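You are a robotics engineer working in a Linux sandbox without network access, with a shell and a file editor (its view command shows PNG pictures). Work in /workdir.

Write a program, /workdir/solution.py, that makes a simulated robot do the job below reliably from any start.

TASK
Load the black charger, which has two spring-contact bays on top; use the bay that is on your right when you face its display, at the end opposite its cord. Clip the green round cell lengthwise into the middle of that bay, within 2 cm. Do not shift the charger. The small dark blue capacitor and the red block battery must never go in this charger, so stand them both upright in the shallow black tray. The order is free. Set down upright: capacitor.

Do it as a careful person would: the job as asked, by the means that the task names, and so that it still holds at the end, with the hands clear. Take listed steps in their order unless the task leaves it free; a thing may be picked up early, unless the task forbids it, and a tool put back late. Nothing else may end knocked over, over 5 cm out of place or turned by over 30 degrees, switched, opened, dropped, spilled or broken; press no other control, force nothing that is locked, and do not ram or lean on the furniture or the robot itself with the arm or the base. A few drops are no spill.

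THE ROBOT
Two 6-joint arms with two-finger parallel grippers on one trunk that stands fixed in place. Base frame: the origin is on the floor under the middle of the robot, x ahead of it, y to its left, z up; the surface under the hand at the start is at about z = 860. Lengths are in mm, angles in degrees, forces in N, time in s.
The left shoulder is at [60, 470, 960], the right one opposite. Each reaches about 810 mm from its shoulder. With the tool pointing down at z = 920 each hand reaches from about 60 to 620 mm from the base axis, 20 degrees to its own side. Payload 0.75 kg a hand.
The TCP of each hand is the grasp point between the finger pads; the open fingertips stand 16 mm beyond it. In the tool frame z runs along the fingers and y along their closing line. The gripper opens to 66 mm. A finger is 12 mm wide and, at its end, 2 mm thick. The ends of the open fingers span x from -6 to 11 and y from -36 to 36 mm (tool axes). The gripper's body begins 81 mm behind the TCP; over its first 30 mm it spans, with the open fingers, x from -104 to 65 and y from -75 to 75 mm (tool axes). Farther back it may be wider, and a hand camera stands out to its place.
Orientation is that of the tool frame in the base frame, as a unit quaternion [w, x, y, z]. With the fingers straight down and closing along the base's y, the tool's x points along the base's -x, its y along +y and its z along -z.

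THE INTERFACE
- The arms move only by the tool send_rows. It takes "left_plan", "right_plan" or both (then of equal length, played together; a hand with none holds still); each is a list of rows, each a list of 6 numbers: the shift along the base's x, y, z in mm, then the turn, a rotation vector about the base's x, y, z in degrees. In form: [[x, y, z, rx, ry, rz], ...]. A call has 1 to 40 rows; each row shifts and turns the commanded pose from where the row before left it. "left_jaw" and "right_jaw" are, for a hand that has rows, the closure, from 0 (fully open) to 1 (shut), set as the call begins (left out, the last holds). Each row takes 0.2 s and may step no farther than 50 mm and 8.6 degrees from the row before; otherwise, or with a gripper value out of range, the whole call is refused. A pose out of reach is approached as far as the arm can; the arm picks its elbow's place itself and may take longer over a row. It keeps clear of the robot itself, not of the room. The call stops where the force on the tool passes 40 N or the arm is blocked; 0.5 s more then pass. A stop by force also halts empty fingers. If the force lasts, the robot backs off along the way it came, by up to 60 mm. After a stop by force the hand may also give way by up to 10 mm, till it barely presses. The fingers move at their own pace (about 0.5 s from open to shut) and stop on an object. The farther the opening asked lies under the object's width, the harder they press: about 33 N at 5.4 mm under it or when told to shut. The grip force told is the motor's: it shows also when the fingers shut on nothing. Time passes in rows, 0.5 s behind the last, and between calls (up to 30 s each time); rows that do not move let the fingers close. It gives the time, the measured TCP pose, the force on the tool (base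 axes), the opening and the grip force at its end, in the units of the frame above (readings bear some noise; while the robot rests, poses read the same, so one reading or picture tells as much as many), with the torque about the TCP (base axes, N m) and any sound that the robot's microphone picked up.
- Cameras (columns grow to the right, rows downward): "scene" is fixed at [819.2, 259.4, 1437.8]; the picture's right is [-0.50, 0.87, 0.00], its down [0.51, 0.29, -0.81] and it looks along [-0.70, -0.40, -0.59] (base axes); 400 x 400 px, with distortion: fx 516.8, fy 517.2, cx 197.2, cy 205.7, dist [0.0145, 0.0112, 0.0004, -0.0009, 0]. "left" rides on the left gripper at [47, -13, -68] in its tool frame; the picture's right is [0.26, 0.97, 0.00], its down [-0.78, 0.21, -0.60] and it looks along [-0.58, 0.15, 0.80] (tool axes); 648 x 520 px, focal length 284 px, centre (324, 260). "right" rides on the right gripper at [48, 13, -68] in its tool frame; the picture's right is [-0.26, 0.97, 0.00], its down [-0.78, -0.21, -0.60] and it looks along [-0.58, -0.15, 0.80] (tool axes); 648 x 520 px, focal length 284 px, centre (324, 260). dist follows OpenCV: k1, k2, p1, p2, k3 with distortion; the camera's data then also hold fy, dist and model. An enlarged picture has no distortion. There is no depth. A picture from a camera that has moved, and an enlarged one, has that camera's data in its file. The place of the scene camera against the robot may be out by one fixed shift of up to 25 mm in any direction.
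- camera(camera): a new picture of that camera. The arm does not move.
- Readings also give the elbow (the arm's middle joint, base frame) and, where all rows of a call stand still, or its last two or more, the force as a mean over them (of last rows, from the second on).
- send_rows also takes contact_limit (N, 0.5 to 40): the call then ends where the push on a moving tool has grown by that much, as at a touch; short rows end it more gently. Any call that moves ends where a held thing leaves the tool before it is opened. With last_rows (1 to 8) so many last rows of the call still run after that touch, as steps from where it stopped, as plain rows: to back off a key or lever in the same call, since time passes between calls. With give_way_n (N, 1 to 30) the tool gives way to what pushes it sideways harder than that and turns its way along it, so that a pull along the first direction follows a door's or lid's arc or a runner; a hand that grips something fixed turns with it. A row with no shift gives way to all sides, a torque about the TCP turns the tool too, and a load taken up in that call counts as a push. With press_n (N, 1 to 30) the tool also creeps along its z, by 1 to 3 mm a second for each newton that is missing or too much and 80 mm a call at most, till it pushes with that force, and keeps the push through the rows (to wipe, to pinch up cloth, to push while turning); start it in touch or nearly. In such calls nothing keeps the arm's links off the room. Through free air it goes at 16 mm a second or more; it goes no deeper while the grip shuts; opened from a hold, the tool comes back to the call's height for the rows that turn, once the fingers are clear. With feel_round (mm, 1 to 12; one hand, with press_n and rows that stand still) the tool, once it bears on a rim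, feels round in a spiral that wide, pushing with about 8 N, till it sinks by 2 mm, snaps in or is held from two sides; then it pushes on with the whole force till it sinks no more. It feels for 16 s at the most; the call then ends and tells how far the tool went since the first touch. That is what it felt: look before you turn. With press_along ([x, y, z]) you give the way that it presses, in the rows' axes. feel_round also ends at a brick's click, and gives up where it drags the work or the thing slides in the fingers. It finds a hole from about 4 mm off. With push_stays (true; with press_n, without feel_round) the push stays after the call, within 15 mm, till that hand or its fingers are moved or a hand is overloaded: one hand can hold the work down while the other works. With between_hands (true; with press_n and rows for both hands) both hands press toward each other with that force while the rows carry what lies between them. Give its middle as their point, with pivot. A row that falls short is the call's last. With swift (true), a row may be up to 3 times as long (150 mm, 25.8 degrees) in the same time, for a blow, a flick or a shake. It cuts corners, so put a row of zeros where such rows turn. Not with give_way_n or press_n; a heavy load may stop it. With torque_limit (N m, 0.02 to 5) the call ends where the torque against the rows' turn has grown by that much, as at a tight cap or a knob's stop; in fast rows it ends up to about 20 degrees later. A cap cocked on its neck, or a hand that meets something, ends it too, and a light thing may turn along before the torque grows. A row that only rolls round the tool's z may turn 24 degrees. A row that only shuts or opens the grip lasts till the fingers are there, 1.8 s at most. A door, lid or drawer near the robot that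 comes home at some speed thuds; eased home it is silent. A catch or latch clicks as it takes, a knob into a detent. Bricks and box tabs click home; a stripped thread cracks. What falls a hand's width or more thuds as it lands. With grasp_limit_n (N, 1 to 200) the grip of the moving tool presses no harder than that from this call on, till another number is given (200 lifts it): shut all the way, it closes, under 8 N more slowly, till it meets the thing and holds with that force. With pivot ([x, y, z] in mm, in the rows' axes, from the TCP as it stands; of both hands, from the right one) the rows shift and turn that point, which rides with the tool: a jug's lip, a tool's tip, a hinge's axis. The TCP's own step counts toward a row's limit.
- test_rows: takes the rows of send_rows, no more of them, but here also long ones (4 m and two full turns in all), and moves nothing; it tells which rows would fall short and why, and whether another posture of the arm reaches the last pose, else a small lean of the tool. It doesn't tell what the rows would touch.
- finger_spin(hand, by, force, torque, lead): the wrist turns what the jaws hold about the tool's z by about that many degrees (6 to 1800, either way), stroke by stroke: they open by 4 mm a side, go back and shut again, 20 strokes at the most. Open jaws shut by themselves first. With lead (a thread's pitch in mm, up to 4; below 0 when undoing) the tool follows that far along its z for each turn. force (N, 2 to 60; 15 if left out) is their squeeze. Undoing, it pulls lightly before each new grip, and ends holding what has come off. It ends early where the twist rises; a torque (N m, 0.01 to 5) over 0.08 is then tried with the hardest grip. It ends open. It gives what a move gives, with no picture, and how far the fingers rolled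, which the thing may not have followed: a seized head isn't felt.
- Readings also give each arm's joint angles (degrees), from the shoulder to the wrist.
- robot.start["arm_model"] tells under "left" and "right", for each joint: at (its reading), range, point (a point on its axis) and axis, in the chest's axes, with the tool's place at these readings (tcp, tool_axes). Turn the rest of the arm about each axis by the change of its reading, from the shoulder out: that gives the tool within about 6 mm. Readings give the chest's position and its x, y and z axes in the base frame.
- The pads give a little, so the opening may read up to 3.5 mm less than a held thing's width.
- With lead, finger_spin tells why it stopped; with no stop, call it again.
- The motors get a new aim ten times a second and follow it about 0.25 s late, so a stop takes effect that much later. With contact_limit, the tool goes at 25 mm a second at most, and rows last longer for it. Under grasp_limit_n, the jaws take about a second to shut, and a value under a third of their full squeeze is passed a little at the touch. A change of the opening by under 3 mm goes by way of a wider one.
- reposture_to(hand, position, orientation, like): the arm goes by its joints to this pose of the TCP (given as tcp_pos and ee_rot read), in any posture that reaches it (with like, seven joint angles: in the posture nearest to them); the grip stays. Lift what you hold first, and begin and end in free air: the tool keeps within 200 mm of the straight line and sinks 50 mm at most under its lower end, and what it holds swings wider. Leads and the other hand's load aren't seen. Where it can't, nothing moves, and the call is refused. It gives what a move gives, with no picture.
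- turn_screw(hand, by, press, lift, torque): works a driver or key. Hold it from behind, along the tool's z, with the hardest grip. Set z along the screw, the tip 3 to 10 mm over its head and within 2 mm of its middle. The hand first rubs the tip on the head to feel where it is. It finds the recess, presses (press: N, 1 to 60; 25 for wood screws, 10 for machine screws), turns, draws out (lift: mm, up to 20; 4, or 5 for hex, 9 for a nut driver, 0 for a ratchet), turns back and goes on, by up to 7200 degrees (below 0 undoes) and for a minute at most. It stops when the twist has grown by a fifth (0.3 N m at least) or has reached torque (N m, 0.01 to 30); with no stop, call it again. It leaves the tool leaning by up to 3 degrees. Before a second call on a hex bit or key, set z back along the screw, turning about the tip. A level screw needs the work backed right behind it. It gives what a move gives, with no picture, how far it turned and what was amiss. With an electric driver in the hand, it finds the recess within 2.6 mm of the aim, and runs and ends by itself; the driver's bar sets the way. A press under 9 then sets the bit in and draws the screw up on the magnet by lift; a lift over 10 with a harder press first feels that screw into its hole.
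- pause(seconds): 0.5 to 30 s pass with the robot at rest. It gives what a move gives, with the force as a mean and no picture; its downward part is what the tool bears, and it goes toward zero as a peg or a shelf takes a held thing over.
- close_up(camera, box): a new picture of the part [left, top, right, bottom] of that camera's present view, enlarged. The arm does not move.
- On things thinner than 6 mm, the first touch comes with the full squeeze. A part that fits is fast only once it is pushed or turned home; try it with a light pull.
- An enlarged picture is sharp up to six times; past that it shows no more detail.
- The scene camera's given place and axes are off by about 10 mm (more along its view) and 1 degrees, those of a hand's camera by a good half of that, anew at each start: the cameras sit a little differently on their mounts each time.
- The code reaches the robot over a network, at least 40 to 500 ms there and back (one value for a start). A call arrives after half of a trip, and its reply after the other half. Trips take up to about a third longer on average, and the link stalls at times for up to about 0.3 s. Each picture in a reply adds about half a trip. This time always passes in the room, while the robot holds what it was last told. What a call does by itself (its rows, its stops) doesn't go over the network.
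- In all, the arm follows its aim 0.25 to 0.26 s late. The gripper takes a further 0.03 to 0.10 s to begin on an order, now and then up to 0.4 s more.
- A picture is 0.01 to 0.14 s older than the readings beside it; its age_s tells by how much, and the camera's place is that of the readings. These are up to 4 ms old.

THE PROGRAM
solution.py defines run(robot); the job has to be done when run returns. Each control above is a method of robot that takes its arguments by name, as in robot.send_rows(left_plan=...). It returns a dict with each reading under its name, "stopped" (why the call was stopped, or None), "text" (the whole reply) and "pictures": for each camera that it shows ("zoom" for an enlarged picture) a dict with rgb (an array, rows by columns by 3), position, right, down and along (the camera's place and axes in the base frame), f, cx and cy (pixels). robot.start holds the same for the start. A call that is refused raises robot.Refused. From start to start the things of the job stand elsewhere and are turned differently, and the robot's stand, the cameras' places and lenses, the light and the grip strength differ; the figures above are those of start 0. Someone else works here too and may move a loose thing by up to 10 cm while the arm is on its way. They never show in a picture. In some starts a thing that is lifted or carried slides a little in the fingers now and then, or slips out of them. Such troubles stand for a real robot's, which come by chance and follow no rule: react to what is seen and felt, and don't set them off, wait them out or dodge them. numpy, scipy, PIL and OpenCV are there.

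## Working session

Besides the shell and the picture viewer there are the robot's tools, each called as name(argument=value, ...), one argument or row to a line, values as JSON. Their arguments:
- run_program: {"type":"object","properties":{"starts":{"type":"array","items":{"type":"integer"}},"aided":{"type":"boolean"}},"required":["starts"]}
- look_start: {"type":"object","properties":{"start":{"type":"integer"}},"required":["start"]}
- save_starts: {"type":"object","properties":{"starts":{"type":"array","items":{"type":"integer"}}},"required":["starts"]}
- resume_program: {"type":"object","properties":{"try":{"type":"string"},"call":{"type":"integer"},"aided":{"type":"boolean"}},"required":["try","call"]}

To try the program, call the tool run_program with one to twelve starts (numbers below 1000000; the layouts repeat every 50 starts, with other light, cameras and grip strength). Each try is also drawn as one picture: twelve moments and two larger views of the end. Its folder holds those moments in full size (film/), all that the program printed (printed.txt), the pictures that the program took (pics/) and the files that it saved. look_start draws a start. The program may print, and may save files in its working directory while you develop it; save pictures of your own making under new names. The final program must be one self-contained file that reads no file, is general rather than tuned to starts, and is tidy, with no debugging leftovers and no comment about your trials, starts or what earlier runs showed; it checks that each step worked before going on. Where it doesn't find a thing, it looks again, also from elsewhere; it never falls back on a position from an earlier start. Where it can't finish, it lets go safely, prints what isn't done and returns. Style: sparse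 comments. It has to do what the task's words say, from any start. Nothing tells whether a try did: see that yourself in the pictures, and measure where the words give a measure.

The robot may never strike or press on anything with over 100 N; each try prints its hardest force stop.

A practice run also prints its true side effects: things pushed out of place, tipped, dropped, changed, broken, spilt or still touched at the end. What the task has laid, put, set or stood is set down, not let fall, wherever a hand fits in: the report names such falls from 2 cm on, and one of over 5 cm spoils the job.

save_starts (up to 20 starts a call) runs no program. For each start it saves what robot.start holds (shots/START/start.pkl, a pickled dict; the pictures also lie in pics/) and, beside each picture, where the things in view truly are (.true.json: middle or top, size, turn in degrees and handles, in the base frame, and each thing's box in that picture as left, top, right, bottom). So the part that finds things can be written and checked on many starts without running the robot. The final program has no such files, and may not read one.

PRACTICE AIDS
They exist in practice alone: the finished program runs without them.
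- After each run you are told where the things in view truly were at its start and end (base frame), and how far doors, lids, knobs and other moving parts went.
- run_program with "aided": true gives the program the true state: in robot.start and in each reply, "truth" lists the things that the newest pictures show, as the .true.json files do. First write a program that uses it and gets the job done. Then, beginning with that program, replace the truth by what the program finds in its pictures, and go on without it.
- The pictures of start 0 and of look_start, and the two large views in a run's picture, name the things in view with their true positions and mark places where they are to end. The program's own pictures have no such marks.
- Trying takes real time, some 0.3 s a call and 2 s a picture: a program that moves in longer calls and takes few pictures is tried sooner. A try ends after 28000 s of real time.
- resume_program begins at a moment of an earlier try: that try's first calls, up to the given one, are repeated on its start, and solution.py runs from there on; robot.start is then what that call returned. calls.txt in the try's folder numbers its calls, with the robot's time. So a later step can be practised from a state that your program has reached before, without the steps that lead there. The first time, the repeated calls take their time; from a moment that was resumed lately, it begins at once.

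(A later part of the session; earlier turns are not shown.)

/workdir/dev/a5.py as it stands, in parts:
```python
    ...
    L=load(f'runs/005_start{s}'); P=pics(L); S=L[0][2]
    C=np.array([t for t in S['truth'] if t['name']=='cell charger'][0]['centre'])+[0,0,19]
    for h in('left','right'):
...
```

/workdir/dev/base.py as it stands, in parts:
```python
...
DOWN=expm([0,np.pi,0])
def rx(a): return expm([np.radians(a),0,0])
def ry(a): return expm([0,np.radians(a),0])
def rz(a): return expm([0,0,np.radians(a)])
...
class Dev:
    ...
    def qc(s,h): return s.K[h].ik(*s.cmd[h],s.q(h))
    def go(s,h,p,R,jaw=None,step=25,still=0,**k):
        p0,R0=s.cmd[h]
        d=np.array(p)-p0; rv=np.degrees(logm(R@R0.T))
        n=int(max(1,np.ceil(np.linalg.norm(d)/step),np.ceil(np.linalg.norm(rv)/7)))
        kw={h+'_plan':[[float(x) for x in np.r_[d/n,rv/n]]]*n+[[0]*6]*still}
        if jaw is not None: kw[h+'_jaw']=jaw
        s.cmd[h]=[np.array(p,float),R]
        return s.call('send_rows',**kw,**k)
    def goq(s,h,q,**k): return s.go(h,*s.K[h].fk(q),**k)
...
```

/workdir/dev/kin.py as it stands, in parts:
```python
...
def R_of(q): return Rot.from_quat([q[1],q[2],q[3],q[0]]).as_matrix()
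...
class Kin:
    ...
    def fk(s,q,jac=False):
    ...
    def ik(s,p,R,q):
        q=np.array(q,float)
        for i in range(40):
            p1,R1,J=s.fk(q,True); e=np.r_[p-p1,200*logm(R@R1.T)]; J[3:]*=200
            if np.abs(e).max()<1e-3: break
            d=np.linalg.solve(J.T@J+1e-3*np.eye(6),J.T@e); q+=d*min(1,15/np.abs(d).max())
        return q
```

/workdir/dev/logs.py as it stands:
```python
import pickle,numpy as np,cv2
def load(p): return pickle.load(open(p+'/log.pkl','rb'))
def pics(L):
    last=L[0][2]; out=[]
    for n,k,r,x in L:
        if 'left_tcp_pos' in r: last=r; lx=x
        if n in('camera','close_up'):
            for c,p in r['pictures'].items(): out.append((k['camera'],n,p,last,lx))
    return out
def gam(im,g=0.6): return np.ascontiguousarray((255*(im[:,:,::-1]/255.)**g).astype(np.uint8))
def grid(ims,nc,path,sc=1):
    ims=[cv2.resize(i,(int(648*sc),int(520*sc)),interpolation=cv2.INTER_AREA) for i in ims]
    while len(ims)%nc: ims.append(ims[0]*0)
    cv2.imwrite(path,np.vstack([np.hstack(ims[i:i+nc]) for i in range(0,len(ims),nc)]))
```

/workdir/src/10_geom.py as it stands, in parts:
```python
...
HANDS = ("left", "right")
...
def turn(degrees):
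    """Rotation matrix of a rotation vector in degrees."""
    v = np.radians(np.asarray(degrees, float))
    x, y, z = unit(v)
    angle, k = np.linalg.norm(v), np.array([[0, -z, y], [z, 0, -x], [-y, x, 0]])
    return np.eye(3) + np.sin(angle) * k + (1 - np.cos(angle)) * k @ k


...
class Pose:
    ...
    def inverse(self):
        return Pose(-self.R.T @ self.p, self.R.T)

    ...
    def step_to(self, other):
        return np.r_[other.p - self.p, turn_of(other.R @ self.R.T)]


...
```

View /workdir/dev/t.png

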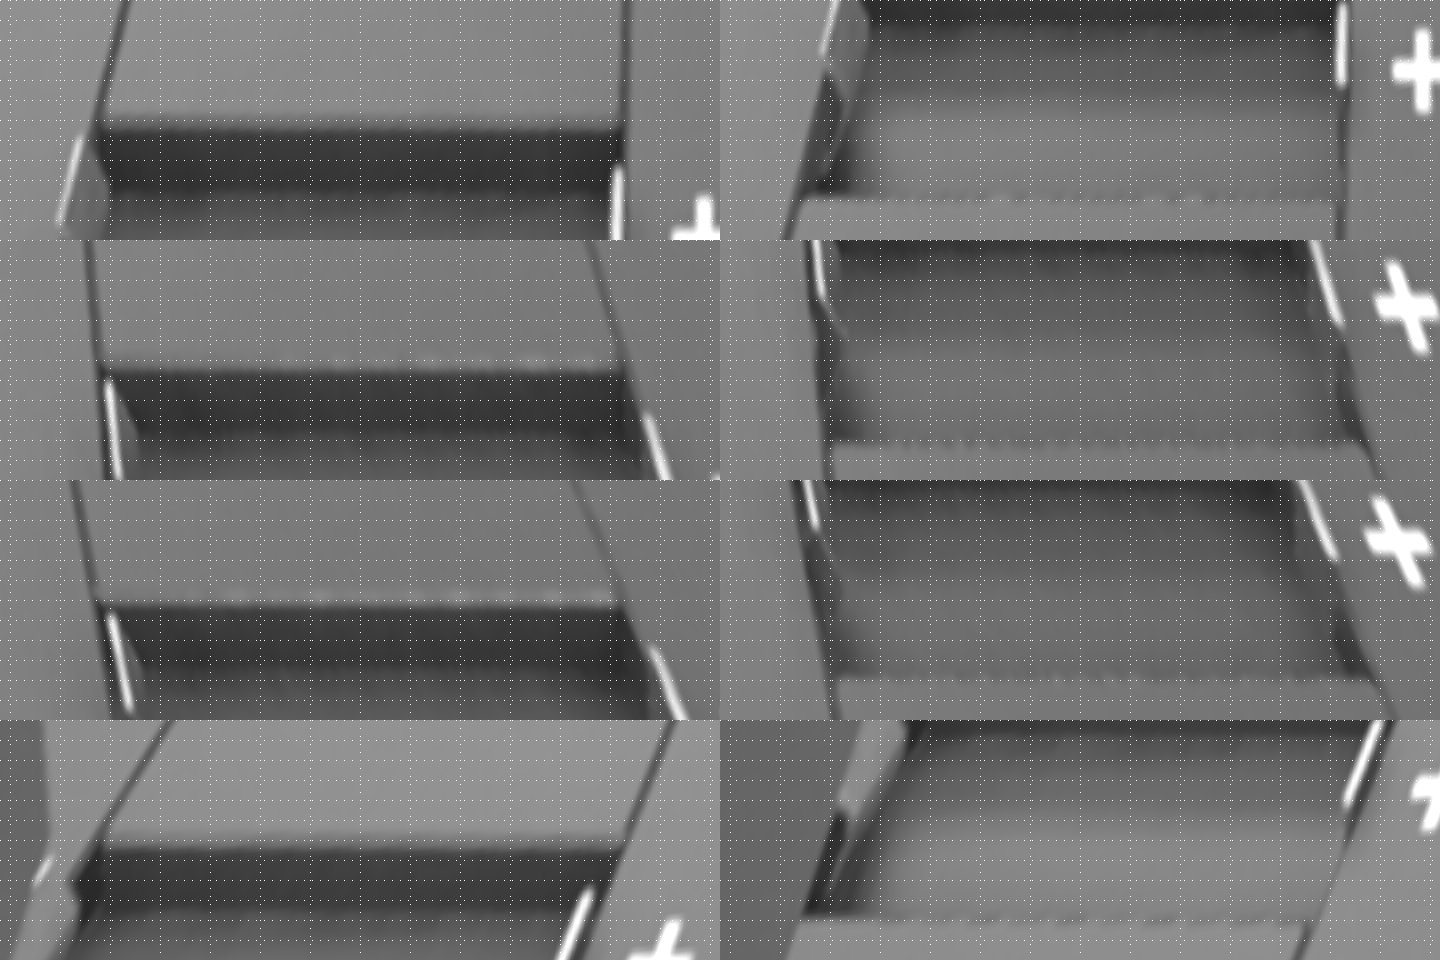

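```bash
cd /workdir; sed -i 's/^DIM=.*/DIM=dict(tx=41.8,ty=47.72,tz=-0.3,bx=41.4,by=47.6,br=3.0,bz=-38,py=34.36,pl=3.09,pw=0.79,xi=8.7,xo=26.24,ez=-0.2,lx=42,ly=48,lz=-6)/' dev/charger.py; sed -i 's/+\[0,0,19\]/+[0,0,19.5]/' dev/a5.py; python3 dev/a5.py >/dev/null; cat > dev/a8.py <<'E'
import sys; sys.path.insert(0,'dev')
from a5 import *
from kin import Kin
O=[o for o in pickle.load(open('dev/err.pkl','rb')) if o['share']>0.8 and o['count']>95]
for s in(0,5,6,19):
    S=pickle.load(open(f'shots/{s}/start.pkl','rb'))
    for h in HANDS:
        K=Kin(S,h); rows=[]
        for o in O:
            if (o['s'],o['h'])!=(s,h): continue
            tool=Pose(*o['tool']); true=Pose(*o['true']); qc,q=o['q']; q=K.ik(tool.p,tool.R,q); qt=K.ik(true.p,true.R,q)
            rows.append((tool.step_to(true),qt-q,q,q-qc))
        R=np.array(rows); print(s,h,len(R),'cart mean',R[:,0].mean(0),'sd',R[:,0].std(0)); print('      joint mean',R[:,1].mean(0),'sd',R[:,1].std(0))
        if s==6 and h=='left':
            for r in R: print(r[0].round(1),r[1].round(1),r[2].round(0),r[3].round(1))
E
python3 dev/a8.py
```

```text
0 left 18 cart mean [-3.1   0.95 -1.08 -2.71  2.07 -1.97] sd [1.82 1.39 3.23 1.13 0.9  0.75]
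      joint mean [-1.63 -0.89  1.64  4.31 -0.97 -3.48] sd [0.25 0.28 0.55 0.28 0.41 0.36]
0 right 8 cart mean [-6.47 10.55  2.81  4.64 -0.58 -1.85] sd [3.85 2.18 2.93 0.6  0.66 1.23]
      joint mean [ 0.83 -2.18  3.56  1.19 -5.61  3.14] sd [0.46 0.75 1.65 0.58 1.   0.93]
5 left 18 cart mean [-2.63  0.78 -1.34 -2.26  1.94  2.74] sd [1.31 0.61 1.77 0.28 0.33 0.28]
      joint mean [-0.77 -0.85  1.58  2.38 -1.25  2.04] sd [0.29 0.32 0.58 0.37 0.43 0.49]
5 right 5 cart mean [ 1.61 -0.23 -3.64 -2.18 -1.58  1.  ] sd [1.27 0.97 1.4  0.36 0.31 0.21]
      joint mean [ 0.82  0.73 -0.34 -2.48  0.54 -0.21] sd [0.26 0.19 0.47 0.25 0.34 0.32]
6 left 16 cart mean [-1.18 -6.55  0.04 -0.41 -3.58 -0.52] sd [0.93 1.9  2.31 0.75 0.32 0.59]
      joint mean [ 1.87 -0.88  1.71 -3.08 -3.36  1.4 ] sd [0.22 0.49 0.84 0.25 0.56 0.46]
[-0.8 -6.6  0.3 -0.2 -3.6 -0.7] [ 2.1 -0.6  1.1 -3.2 -3.2  1.8] [ 48.  -4. 102.   7.  60. -12.] [-0.8 -0.6  0.3  1.4  0.8 -1.1]
[ 0.2 -4.5 -1.4  0.5 -3.2  0.2] [ 1.4 -1.2  2.3 -2.6 -3.3  0.7] [ 38.  24.  56.  10.  90. -67.] [-0.3  1.1 -2.1  1.1  2.8  0.1]
[-2.7 -8.5  3.3 -1.6 -3.3 -1.6] [ 1.8 -0.5  1.  -3.2 -3.1  1.5] [ 67.   1.  95. -13.  63.  22.] [-0.6  1.2 -0.7  1.5  0.6 -1.5]
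[-0.9 -8.9  2.  -0.8 -3.7 -1. ] [ 2.3 -0.3  0.9 -3.5 -2.6  2.1] [ 61.  -5.  95. -13.  75.  29.] [-0.2  0.7  0.6  0.8 -0.2 -1. ]
[-1.1 -7.3  0.5 -0.9 -3.7 -0.4] [ 2.  -0.7  1.6 -3.1 -3.2  1.7] [60.  6. 75. -9. 88. 40.] [-0.  -0.9  0.6  0.3 -0.1 -0.9]
[-0.1 -3.8 -4.7  1.1 -2.8  0.4] [ 1.4 -1.1  2.  -2.6 -3.2  0.3] [ 30.  18.  65.  24.  94. -67.] [-0.2  0.6 -1.   0.7  1.9  0.6]
[-2.8 -9.8  4.1 -1.4 -3.3 -1.6] [ 2.  -0.2  0.6 -3.5 -2.5  2. ] [ 66.  -3. 101. -19.  61.  46.] [-0.4 -0.6  0.1  1.  -0.2 -1.1]
[-0.2 -5.2 -1.4 -0.2 -3.6 -0.1] [ 2.  -0.9  1.6 -3.  -3.5  1.3] [ 48.  -3.  90.   9.  75. -21.] [-0.6 -0.4  0.   1.5  1.  -0.6]
[-2.5 -6.1 -1.  -0.5 -4.1  0.1] [ 1.9 -2.1  4.1 -3.2 -4.9  1.3] [50. 27. 50.  2. 94.  9.] [-0.6 -0.7  0.9  1.1  0.1 -0.7]
[-1.4 -7.3  0.8 -0.8 -3.6 -0.9] [ 1.6 -0.7  1.4 -2.8 -3.4  1. ] [55. 21. 75.  1. 71. 10.] [-0.6  1.4  0.1  1.3  0.5 -1. ]
[-1.5 -6.8  0.9 -1.  -3.9 -0.3] [ 1.9 -1.1  2.2 -3.1 -3.5  1.8] [ 60.  14.  64. -11.  93.  30.] [-0.5  1.2  0.5  1.2  0.  -0.9]
[-0.8 -4.2 -2.4  0.4 -3.7 -0. ] [ 1.9 -1.4  2.4 -2.9 -3.9  1.1] [ 38.   6.  80.  10.  82. -35.] [-0.5  1.6 -1.6  1.   1.8 -0.2]
[-0.2 -4.7 -1.4  0.2 -3.6 -0.3] [ 2.1 -0.9  1.6 -3.1 -3.6  1.5] [ 40. -10. 102.  11.  65. -18.] [-0.7  0.6  0.1  1.3  1.3 -1.1]
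[-2.3 -9.5  3.3 -1.4 -3.3 -1.3] [ 1.8 -0.2  0.5 -3.1 -2.6  1.5] [ 68.   4.  90. -12.  67.  46.] [-0.3 -1.5  1.8  0.5 -1.  -0.9]
[-0.4 -4.4 -2.4  0.2 -3.7 -0.1] [ 1.8 -1.2  2.1 -2.9 -3.7  1.1] [ 42.   7.  81.  11.  80. -19.] [-0.8 -0.7  0.5  1.6  0.7 -0.7]
[-1.4 -7.1  0.1 -0.2 -4.  -0.7] [ 1.9 -1.   1.9 -3.4 -3.7  1.6] [48. 17. 77. -0. 73.  4.] [-0.8 -1.1  1.3  1.5  0.3 -1.1]
6 right 8 cart mean [-3.67  9.18  4.36  2.86 -1.62  0.24] sd [3.   2.61 1.69 0.44 0.66 0.79]
      joint mean [ 1.09 -0.94  1.06 -0.47 -3.4   1.36] sd [0.26 0.59 1.19 0.47 0.98 0.55]
19 left 18 cart mean [ 0.81  1.91 -2.61  0.88 -0.2  -3.19] sd [0.69 0.71 0.76 0.51 0.38 0.16]
      joint mean [-0.23  0.16  0.23 -0.07  0.07 -3.55] sd [0.15 0.38 0.68 0.19 0.53 0.26]
19 right 6 cart mean [ 1.5  -3.22 -1.53 -0.21  0.74  2.07] sd [0.49 0.64 1.22 0.49 0.15 0.32]
      joint mean [-0.88  0.47 -0.52  1.39  1.26 -2.88] sd [0.16 0.19 0.56 0.2  0.46 0.34]
```

```bash
cd /workdir; cat > dev/a9.py <<'E'
import sys; sys.path.insert(0,'dev')
from a5 import *
from kin import Kin
from scipy.optimize import least_squares
O=[o for o in pickle.load(open('dev/err.pkl','rb')) if o['share']>0.8 and o['count']>95]
def grav(K,q):
    p,R,J=K.fk(q,True); w=p-R[:,2]*200; g=np.zeros(6)
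    # hand mass near the wrist, camera mount offset, forearm and upper arm lumped
    c=p-R[:,2]*130-R[:,0]*15
    for i in range(6):
        ax=J[3:,i]*180/np.pi; vel=J[:3,i]*180/np.pi+np.cross(ax,c-p); g[i]=-vel[2]/ (500 if i<2 else 300 if i==2 else 70)
    return g
for mode in('offsets','+tool','+tool+sag','+tool+sag+play'):
  allr=[]
  for s in(0,5,6,19):
    S=pickle.load(open(f'shots/{s}/start.pkl','rb'))
    for h in ('left',):
        K=Kin(S,h); rows=[]
        for o in O:
            if (o['s'],o['h'])!=(s,h): continue
            tool=Pose(*o['tool']); qc,q=o['q']; q=K.ik(tool.p,tool.R,q)
            W=np.linalg.cholesky(np.linalg.inv(np.linalg.inv(o['info'])+np.diag([.3,.3,.3,.1,.1,.1])**2)).T
            ch=Pose(*o['ch']); rows.append((q,tool.inverse()@ch,Pose(o['C']),W,grav(K,q),np.tanh((q-qc)-np.array([-.45,0,0,0,0,0]))))
        def res(x,raw=False):
            r=[]
            for q,rel,C,W,g,d in rows:
                T=Pose(*K.fk(q+x[:6]+x[12:18]*g+x[18:24]*d))@Pose(x[6:9],turn(x[9:12]))
                e=C.step_to(T@rel); r.append(e if raw else W@e)
            if raw: return np.array(r)
            sig=np.r_[[2,2,2,4,4,4],np.array([2,.5,2,.5,.5,.5])*(1 if 'tool' in mode else 1e-3),np.ones(6)*(1 if 'sag' in mode else 1e-3),np.ones(6)*(.5 if 'play' in mode else 1e-3)]
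            return np.r_[np.concatenate(r),x/sig]
        o=least_squares(res,np.zeros(24),loss='soft_l1',max_nfev=15,x_scale='jac'); r=res(o.x,True); allr.append(r)
        if mode!='+tool+sag': print(' ',s,h,o.x[:6 if mode=='offsets' else 12 if mode=='+tool' else 24].round(1).tolist())
  print(mode,'rms',np.sqrt((np.vstack(allr)**2).mean(0)))
E
python3 dev/a9.py
```

```text
  0 left [-1.6, -0.3, 0.5, 4.3, -0.1, -3.3]
  5 left [-0.8, -0.5, 0.7, 2.5, -0.6, 2.1]
  6 left [1.7, -0.1, 0.2, -2.9, -2.1, 1.2]
  19 left [-0.1, 0.1, 0.1, -0.3, 0.3, -3.4]
offsets rms [0.58 0.7  0.65 0.3  0.36 0.13]
  0 left [-1.6, -0.1, 0.2, 4.3, 0.1, -3.2, 2.1, 0.0, 1.0, -0.1, -0.4, 0.0]
  5 left [-0.9, -0.2, 0.1, 2.5, -0.2, 2.0, 2.6, -0.1, 1.2, 0.0, -0.4, -0.0]
  6 left [1.5, -0.2, -0.1, -2.8, -1.8, 0.9, 2.8, -1.7, 3.6, -0.0, -0.4, 0.0]
  19 left [-0.2, -0.3, 0.4, -0.2, 0.2, -3.4, -0.8, 0.3, 2.8, 0.2, 0.1, 0.0]
+tool rms [0.43 0.39 0.46 0.15 0.21 0.12]
+tool+sag rms [0.35 0.35 0.41 0.14 0.2  0.12]
  0 left [-1.7, -0.1, 0.1, 4.7, 0.4, -2.3, 1.5, 0.2, 1.2, -0.2, -0.6, 1.1, 0.0, -0.0, -0.0, 0.4, -0.2, 0.4, -0.3, -0.0, -0.0, -0.4, 0.1, -0.1]
  5 left [-0.9, -0.4, 0.2, 2.6, -0.2, 2.6, 2.1, 0.0, 0.8, 0.0, -0.4, 0.6, 0.0, 0.2, 0.1, 0.1, -0.3, -0.0, -0.1, -0.0, -0.0, -0.1, -0.0, -0.0]
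  6 left [1.3, 0.1, -0.2, -1.9, -1.4, 0.5, 2.0, -2.2, 2.2, -0.3, -0.9, -0.3, 0.0, -0.2, -0.1, 0.4, -0.7, 0.2, -0.4, 0.0, 0.1, -0.8, 0.2, 0.1]
  19 left [-0.1, 0.4, -0.2, -0.2, 0.4, -3.2, -0.0, 0.1, 2.2, 0.2, -0.0, 0.2, 0.0, -0.4, 0.2, -0.1, -0.0, -0.3, 0.0, -0.0, -0.0, -0.0, -0.1, -0.1]
+tool+sag+play rms [0.49 0.45 0.51 0.17 0.23 0.13]
```

```bash
cd /workdir; cat > dev/e4.py <<'E'
def run(robot):
    d=Dev(robot); rng=np.random.default_rng(int(robot.start['left_tcp_pos'][0]*10))
    out=[]
    for h,o in(('left','right'),('right','left')):
        s=1 if h=='left' else -1
        d.go(o,[260,-400*s,1080],DOWN)
        n=0
        while n<16:
            P=np.array([rng.uniform(250,500),s*rng.uniform(-60,380),rng.uniform(1000,1080)])
            R=rz(rng.uniform(-110,110))@ry(rng.uniform(-35,25))@rx(rng.uniform(-12,12))@DOWN
            W=P-R[:,2]*200
            if not 380<np.linalg.norm(W-[60,470*s,960])<580: continue
            n+=1
            d.go(h,P,R); q0=d.qc(h); sg=rng.choice([-1,1],6)
            for x in(-1,1):
                d.goq(h,q0+x*sg*np.array([1,2.5,2,2,2,2]),still=1)
                r=d.last; q=d.K[h].ik(np.array(r[h+'_tcp_pos']),R_of(r[h+'_ee_rot']),d.q(h))
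                out.append((h,0,q,d.qc(h),x*sg,r[h+'_force']))
            if n in(3,9):
                qq=d.qc(h)
                for i in range(14):
                    qq=qq+sg*0.1; d.goq(h,qq)
                    r=d.last; q=d.K[h].ik(np.array(r[h+'_tcp_pos']),R_of(r[h+'_ee_rot']),d.q(h))
                    out.append((h,i+1,q,d.qc(h),sg,r[h+'_force']))
    pickle.dump((dict(robot.start),out),open('fr.pkl','wb'))
E
cat dev/kin.py dev/base.py dev/e4.py > solution.py
```

```text
(no output)
```

run_program(
  starts=[2,9],
  aided=true,
)

```text
start 2: the program ran to its end; ended at 221 s after 154 calls; force stops 0; side effects: none; picture: runs/006_start2/film.png
truly, at the start (base frame, mm): rechargeable cell middle [272.0, -95.0, 867.0], turned 0.0 degrees; right charger bay top [448.0, 50.0, 896.0], turned 0.0 degrees; capacitor middle [343.0, 130.0, 875.0], turned -89.0 degrees; antistatic tray top [380.0, -200.0, 863.0], turned 0.0 degrees; block battery middle [295.0, 262.0, 884.0], turned -139.0 degrees; cell charger middle [430.0, 50.0, 883.0], turned 0.0 degrees; antistatic tray middle [380.0, -200.0, 871.0], turned 0.0 degrees; cell charger cord middle [451.0, 202.0, 878.0]; cell charger plug middle [440.0, 300.0, 881.0], turned 0.0 degrees; antistatic brush middle [490.0, 220.0, 868.0], turned 0.0 degrees; supply lead plug middle [538.0, 0.0, 863.0], turned -90.0 degrees; cleaning cloth middle [318.0, 368.0, 861.0]; blue audio board middle [535.0, 282.0, 865.0], turned -98.0 degrees; supply lead middle [616.0, 99.0, 863.0]; four-port controller board middle [576.0, -324.0, 882.0], turned -90.0 degrees; fan push switch middle [630.0, -291.0, 903.0], slid to -0.0 (shut 0.0, open 3.0)
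truly, at the end (base frame, mm): rechargeable cell middle [272.0, -95.0, 867.0], turned 0.0 degrees; right charger bay top [448.0, 50.0, 896.0], turned 0.0 degrees; capacitor middle [343.0, 130.0, 875.0], turned -89.0 degrees; antistatic tray top [380.0, -200.0, 863.0], turned 0.0 degrees; block battery middle [295.0, 262.0, 884.0], turned -139.0 degrees; cleaning cloth middle [318.0, 368.0, 861.0]; antistatic tray middle [380.0, -200.0, 871.0], turned 0.0 degrees; cell charger plug middle [440.0, 300.0, 881.0], turned 0.0 degrees; lab beaker middle [525.0, 440.0, 907.0], turned -90.0 degrees; four-port controller board middle [576.0, -324.0, 882.0], turned -90.0 degrees; jug of flux cleaner middle [505.0, 550.0, 923.0], turned 0.0 degrees; cell charger cord middle [451.0, 202.0, 878.0]; antistatic brush middle [490.0, 220.0, 868.0], turned 0.0 degrees; fan push switch middle [630.0, -291.0, 903.0], slid to -0.0 (shut 0.0, open 3.0); blue audio board middle [535.0, 282.0, 865.0], turned -98.0 degrees; card loader board middle [590.0, -463.0, 882.0], turned -88.0 degrees
truly, parts that move: fan push switch slides from 0 (shut) to 3 (open) mm: -0 at the start, -0 to -0 on the way, -0 at the end; output button slides from 0 (shut) to 2 (open) mm: -0 at the start, -0 to -0 on the way, -0 at the end; bath lid turns from 0 (shut) to 105 (open) degrees: -0 at the start, -0 to -0 on the way, -0 at the end; voltage dial turns from 0 (shut) to 240 (open) degrees: 0 at the start, 0 to 0 on the way, 0 at the end

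start 9: the program ran to its end; ended at 235 s after 154 calls; force stops 0; side effects: none; picture: runs/006_start9/film.png
truly, at the start (base frame, mm): rechargeable cell middle [392.0, -119.0, 867.0], turned 0.0 degrees; right charger bay top [498.0, 0.0, 896.0], turned 0.0 degrees; capacitor middle [459.0, 125.0, 875.0], turned -2.0 degrees; antistatic tray top [430.0, -250.0, 863.0], turned 0.0 degrees; block battery middle [422.0, 214.0, 884.0], turned -89.0 degrees; antistatic tray middle [430.0, -250.0, 871.0], turned 0.0 degrees; left contact spring middle [463.0, -25.0, 903.0], slid to -0.0 (shut 0.0, open 3.0); cell charger middle [480.0, 0.0, 883.0], turned 0.0 degrees; cell charger cord middle [501.0, 152.0, 878.0]; cell charger plug middle [490.0, 250.0, 881.0], turned 0.0 degrees; cleaning cloth middle [368.0, 318.0, 861.0]; antistatic brush middle [540.0, 170.0, 868.0], turned 0.0 degrees; four-port controller board middle [626.0, -374.0, 882.0], turned -90.0 degrees; supply lead plug middle [588.0, -50.0, 863.0], turned -90.0 degrees; fan push switch middle [680.0, -341.0, 903.0], slid to -0.0 (shut 0.0, open 3.0); blue audio board middle [585.0, 232.0, 865.0], turned -98.0 degrees
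truly, at the end (base frame, mm): rechargeable cell middle [392.0, -119.0, 867.0], turned 0.0 degrees; right charger bay top [498.0, 0.0, 896.0], turned 0.0 degrees; capacitor middle [459.0, 125.0, 875.0], turned -2.0 degrees; antistatic tray top [430.0, -250.0, 863.0], turned 0.0 degrees; block battery middle [422.0, 214.0, 884.0], turned -89.0 degrees; antistatic tray middle [430.0, -250.0, 871.0], turned 0.0 degrees; cleaning cloth middle [368.0, 318.0, 861.0]; cell charger plug middle [490.0, 250.0, 881.0], turned 0.0 degrees; left contact spring middle [463.0, -25.0, 903.0], slid to -0.0 (shut 0.0, open 3.0); cell charger cord middle [501.0, 152.0, 878.0]; cell charger middle [480.0, 0.0, 883.0], turned 0.0 degrees; lab beaker middle [575.0, 390.0, 907.0], turned -90.0 degrees; silicone soldering mat middle [664.0, -447.0, 864.0], turned -89.0 degrees; supply lead plug middle [588.0, -50.0, 863.0], turned -90.0 degrees; antistatic brush middle [540.0, 170.0, 868.0], turned 0.0 degrees; jug of flux cleaner middle [555.0, 500.0, 923.0], turned 0.0 degrees
truly, parts that move: left contact spring slides from 0 (shut) to 3 (open) mm: -0 at the start, -0 to -0 on the way, -0 at the end; fan push switch slides from 0 (shut) to 3 (open) mm: -0 at the start, -0 to -0 on the way, -0 at the end; ultrasonic bath power switch turns from -12 (shut) to 12 (open) degrees: -12 at the start, -12 to -12 on the way, -12 at the end; bath start button slides from 0 (shut) to 2 (open) mm: -0 at the start, -0 to -0 on the way, -0 at the end; bath lid turns from 0 (shut) to 105 (open) degrees: -0 at the start, -0 to -0 on the way, -0 at the end
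```

```bash
cd /workdir; cat > dev/a10.py <<'E'
import sys,pickle,glob; sys.path.insert(0,'dev')
from kin import *
np.set_printoptions(precision=2,suppress=True,linewidth=170)
rows=[]
def load_terms(K,q):
    p,R,J=K.fk(q,True); J=J*180/np.pi; w=p-R[:,2]*200
    f=lambda c:-(J[:3]+np.cross(J[3:].T,c-p).T)[2]/100
    return f(w),f(w+R[:,2]*100)-f(w),f(w-R[:,0]*100)-f(w)
for f in sorted(glob.glob('runs/006_*/fr.pkl')):
    S,out=pickle.load(open(f,'rb'))
    for h,i,q,qc,sg,F in out:
        K=Kin(S,h)
        if i==0: rows.append((f+h,q,q-qc,sg,load_terms(K,q),np.linalg.norm(F)))
    for h in('left',):
        a=np.array([(o[2]-o[3])*o[4] for o in out if o[0]==h and o[1]>0][:14]); print(f,h); print(a.T)
for key in sorted({r[0] for r in rows})+['all']:
  print(key)
  R=[r for r in rows if key in(r[0],'all')]; q=np.array([r[1] for r in R]); e=np.array([r[2] for r in R]); sg=np.array([r[3] for r in R]); T=np.array([r[4] for r in R])
  for j in range(6):
    g=T[:,:,j]; A=np.c_[np.ones(len(e)),g,sg[:,j],sg[:,j]*abs(g[:,0]+g[:,1])]
    if j==1: A=np.c_[A,np.sin(np.radians(q[:,1]+11.3))]
    c=np.linalg.solve(A.T@A+1e-3*np.eye(A.shape[1]),A.T@e[:,j]); print('  ',j,c,'rms %.2f'%(A@c-e[:,j]).std())
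print(sorted((round(r[5]),round(r[1][2])) for r in rows)[-8:])
E
python3 dev/a10.py
```

```text
runs/006_start2/fr.pkl left
[[ 28.56  28.61  28.55  28.62  28.78  28.59  28.68  28.56  28.46  28.67  28.75  28.68  28.62  28.59]
 [-27.58 -27.68 -27.78 -27.8  -27.89 -27.95 -28.04 -28.08 -28.16 -28.23 -28.24 -28.34 -28.42 -28.56]
 [ 22.55  22.57  22.51  22.39  22.45  22.4   22.39  22.44  22.39  22.36  22.18  22.3   22.22  22.3 ]
 [ 22.75  23.    23.05  23.41  23.73  23.63  23.71  23.79  23.76  24.08  24.53  24.46  24.7   24.61]
 [ 11.42  11.26  11.28  11.35  11.2   11.3   11.11  11.09  11.01  11.31  11.26  11.06  11.05  10.8 ]
 [ 71.62  71.66  71.85  71.99  72.13  71.96  71.89  71.88  71.89  72.17  72.39  72.16  72.64  72.56]]
runs/006_start9/fr.pkl left
[[-0.66 -0.71 -0.82 -0.88 -0.64 -0.71 -0.72 -0.75 -0.77 -0.89 -0.99 -1.   -0.94 -0.97]
 [ 0.29  0.22  0.34  0.28  0.49  0.4   0.26  0.36  0.26  0.19  0.1   0.09  0.2   0.19]
 [-2.14 -1.96 -1.94 -2.   -2.08 -2.1  -1.85 -1.93 -1.75 -1.61 -1.49 -1.57 -1.69 -1.63]
 [ 0.69  0.78  0.87  0.87  0.77  0.79  0.74  0.79  0.78  0.77  0.87  0.76  0.79  0.9 ]
 [ 2.49  2.43  2.37  2.26  2.51  2.35  2.34  2.22  2.13  2.09  2.13  2.42  2.38  2.13]
 [-0.45 -0.36 -0.42 -0.57 -0.32 -0.25 -0.21 -0.26 -0.31 -0.37 -0.4  -0.45 -0.24 -0.32]]
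runs/006_start2/fr.pklleft
   0 [-7.12  0.    0.    0.   -0.04  0.  ] rms 14.33
   1 [ 17.79 -11.41  -6.76  -5.59   0.1   -0.47  47.19] rms 13.04
   2 [ 74.45 -19.21  12.36   7.24  -9.22   2.82] rms 17.13
   3 [  7.55  -6.92 -40.5   16.06  -0.56  -3.94] rms 12.51
   4 [-11.32  -8.7  -22.34  -5.    -1.22   2.04] rms 9.88
   5 [-34.44 -39.47  -0.97 270.74  -0.16   2.63] rms 88.19
runs/006_start2/fr.pklright
   0 [-2.24  0.    0.    0.    0.26  0.  ] rms 17.74
   1 [-220.68   71.     -5.31   -0.42    4.4    -1.27 -192.45] rms 6.80
   2 [ 577.24 -193.37   15.72   -1.33   -0.95   -0.49] rms 10.67
   3 [ -2.84  13.12 -81.41  20.25  -1.8   -0.49] rms 11.35
   4 [  1.03 -18.82 -56.27   3.81  -1.52  -0.34] rms 18.67
   5 [-15.41  -3.64   0.97 228.83   1.85  -1.11] rms 44.23
runs/006_start9/fr.pklleft
   0 [-1.02  0.    0.    0.   -0.18  0.  ] rms 9.21
   1 [17.38 -5.91 -6.93 -1.48 -2.54  0.23 27.3 ] rms 4.58
   2 [-74.57  22.84   0.12   8.94   2.89  -1.12] rms 6.95
   3 [ -3.26  19.41 -17.65  -0.44  -0.38  -2.7 ] rms 12.68
   4 [ 10.82  -0.93  -6.1  -15.57   0.03  -2.59] rms 7.63
   5 [  28.12   58.31    1.39 -202.36   -0.02    1.7 ] rms 79.79
runs/006_start9/fr.pklright
   0 [-2.92  0.    0.    0.   -0.09  0.  ] rms 7.95
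   1 [ 23.62 -10.92   6.95  -1.47  -1.03  -0.11  53.92] rms 4.89
   2 [ 4.49 -0.82 -8.89  1.44  2.63 -1.13] rms 6.26
   3 [ -0.35 -67.29  -7.3   -1.31  -0.38  -0.88] rms 6.30
   4 [  2.   -35.87  -9.39  -2.77   0.46  -6.63] rms 5.72
   5 [ -16.73   18.06   -0.22 -170.54    0.56   37.07] rms 44.30
all
   0 [-3.33  0.    0.    0.   -0.01  0.  ] rms 13.13
   1 [-170.03   53.6    -7.72    0.84    1.59   -0.73 -141.36] rms 9.34
   2 [ 448.07 -149.32   17.52   -1.21    4.01   -1.71] rms 13.72
   3 [ -1.1  -81.81 -52.76   3.71  -0.66  -4.47] rms 13.76
   4 [   0.36 -140.18  -41.24   -1.43   -1.04   -2.06] rms 13.96
   5 [-29.47 -87.26   7.44 156.17  -0.08  -0.13] rms 82.12
[(23, 64), (23, 64), (23, 71), (24, 59), (24, 62), (25, 58), (25, 62), (26, 59)]
```

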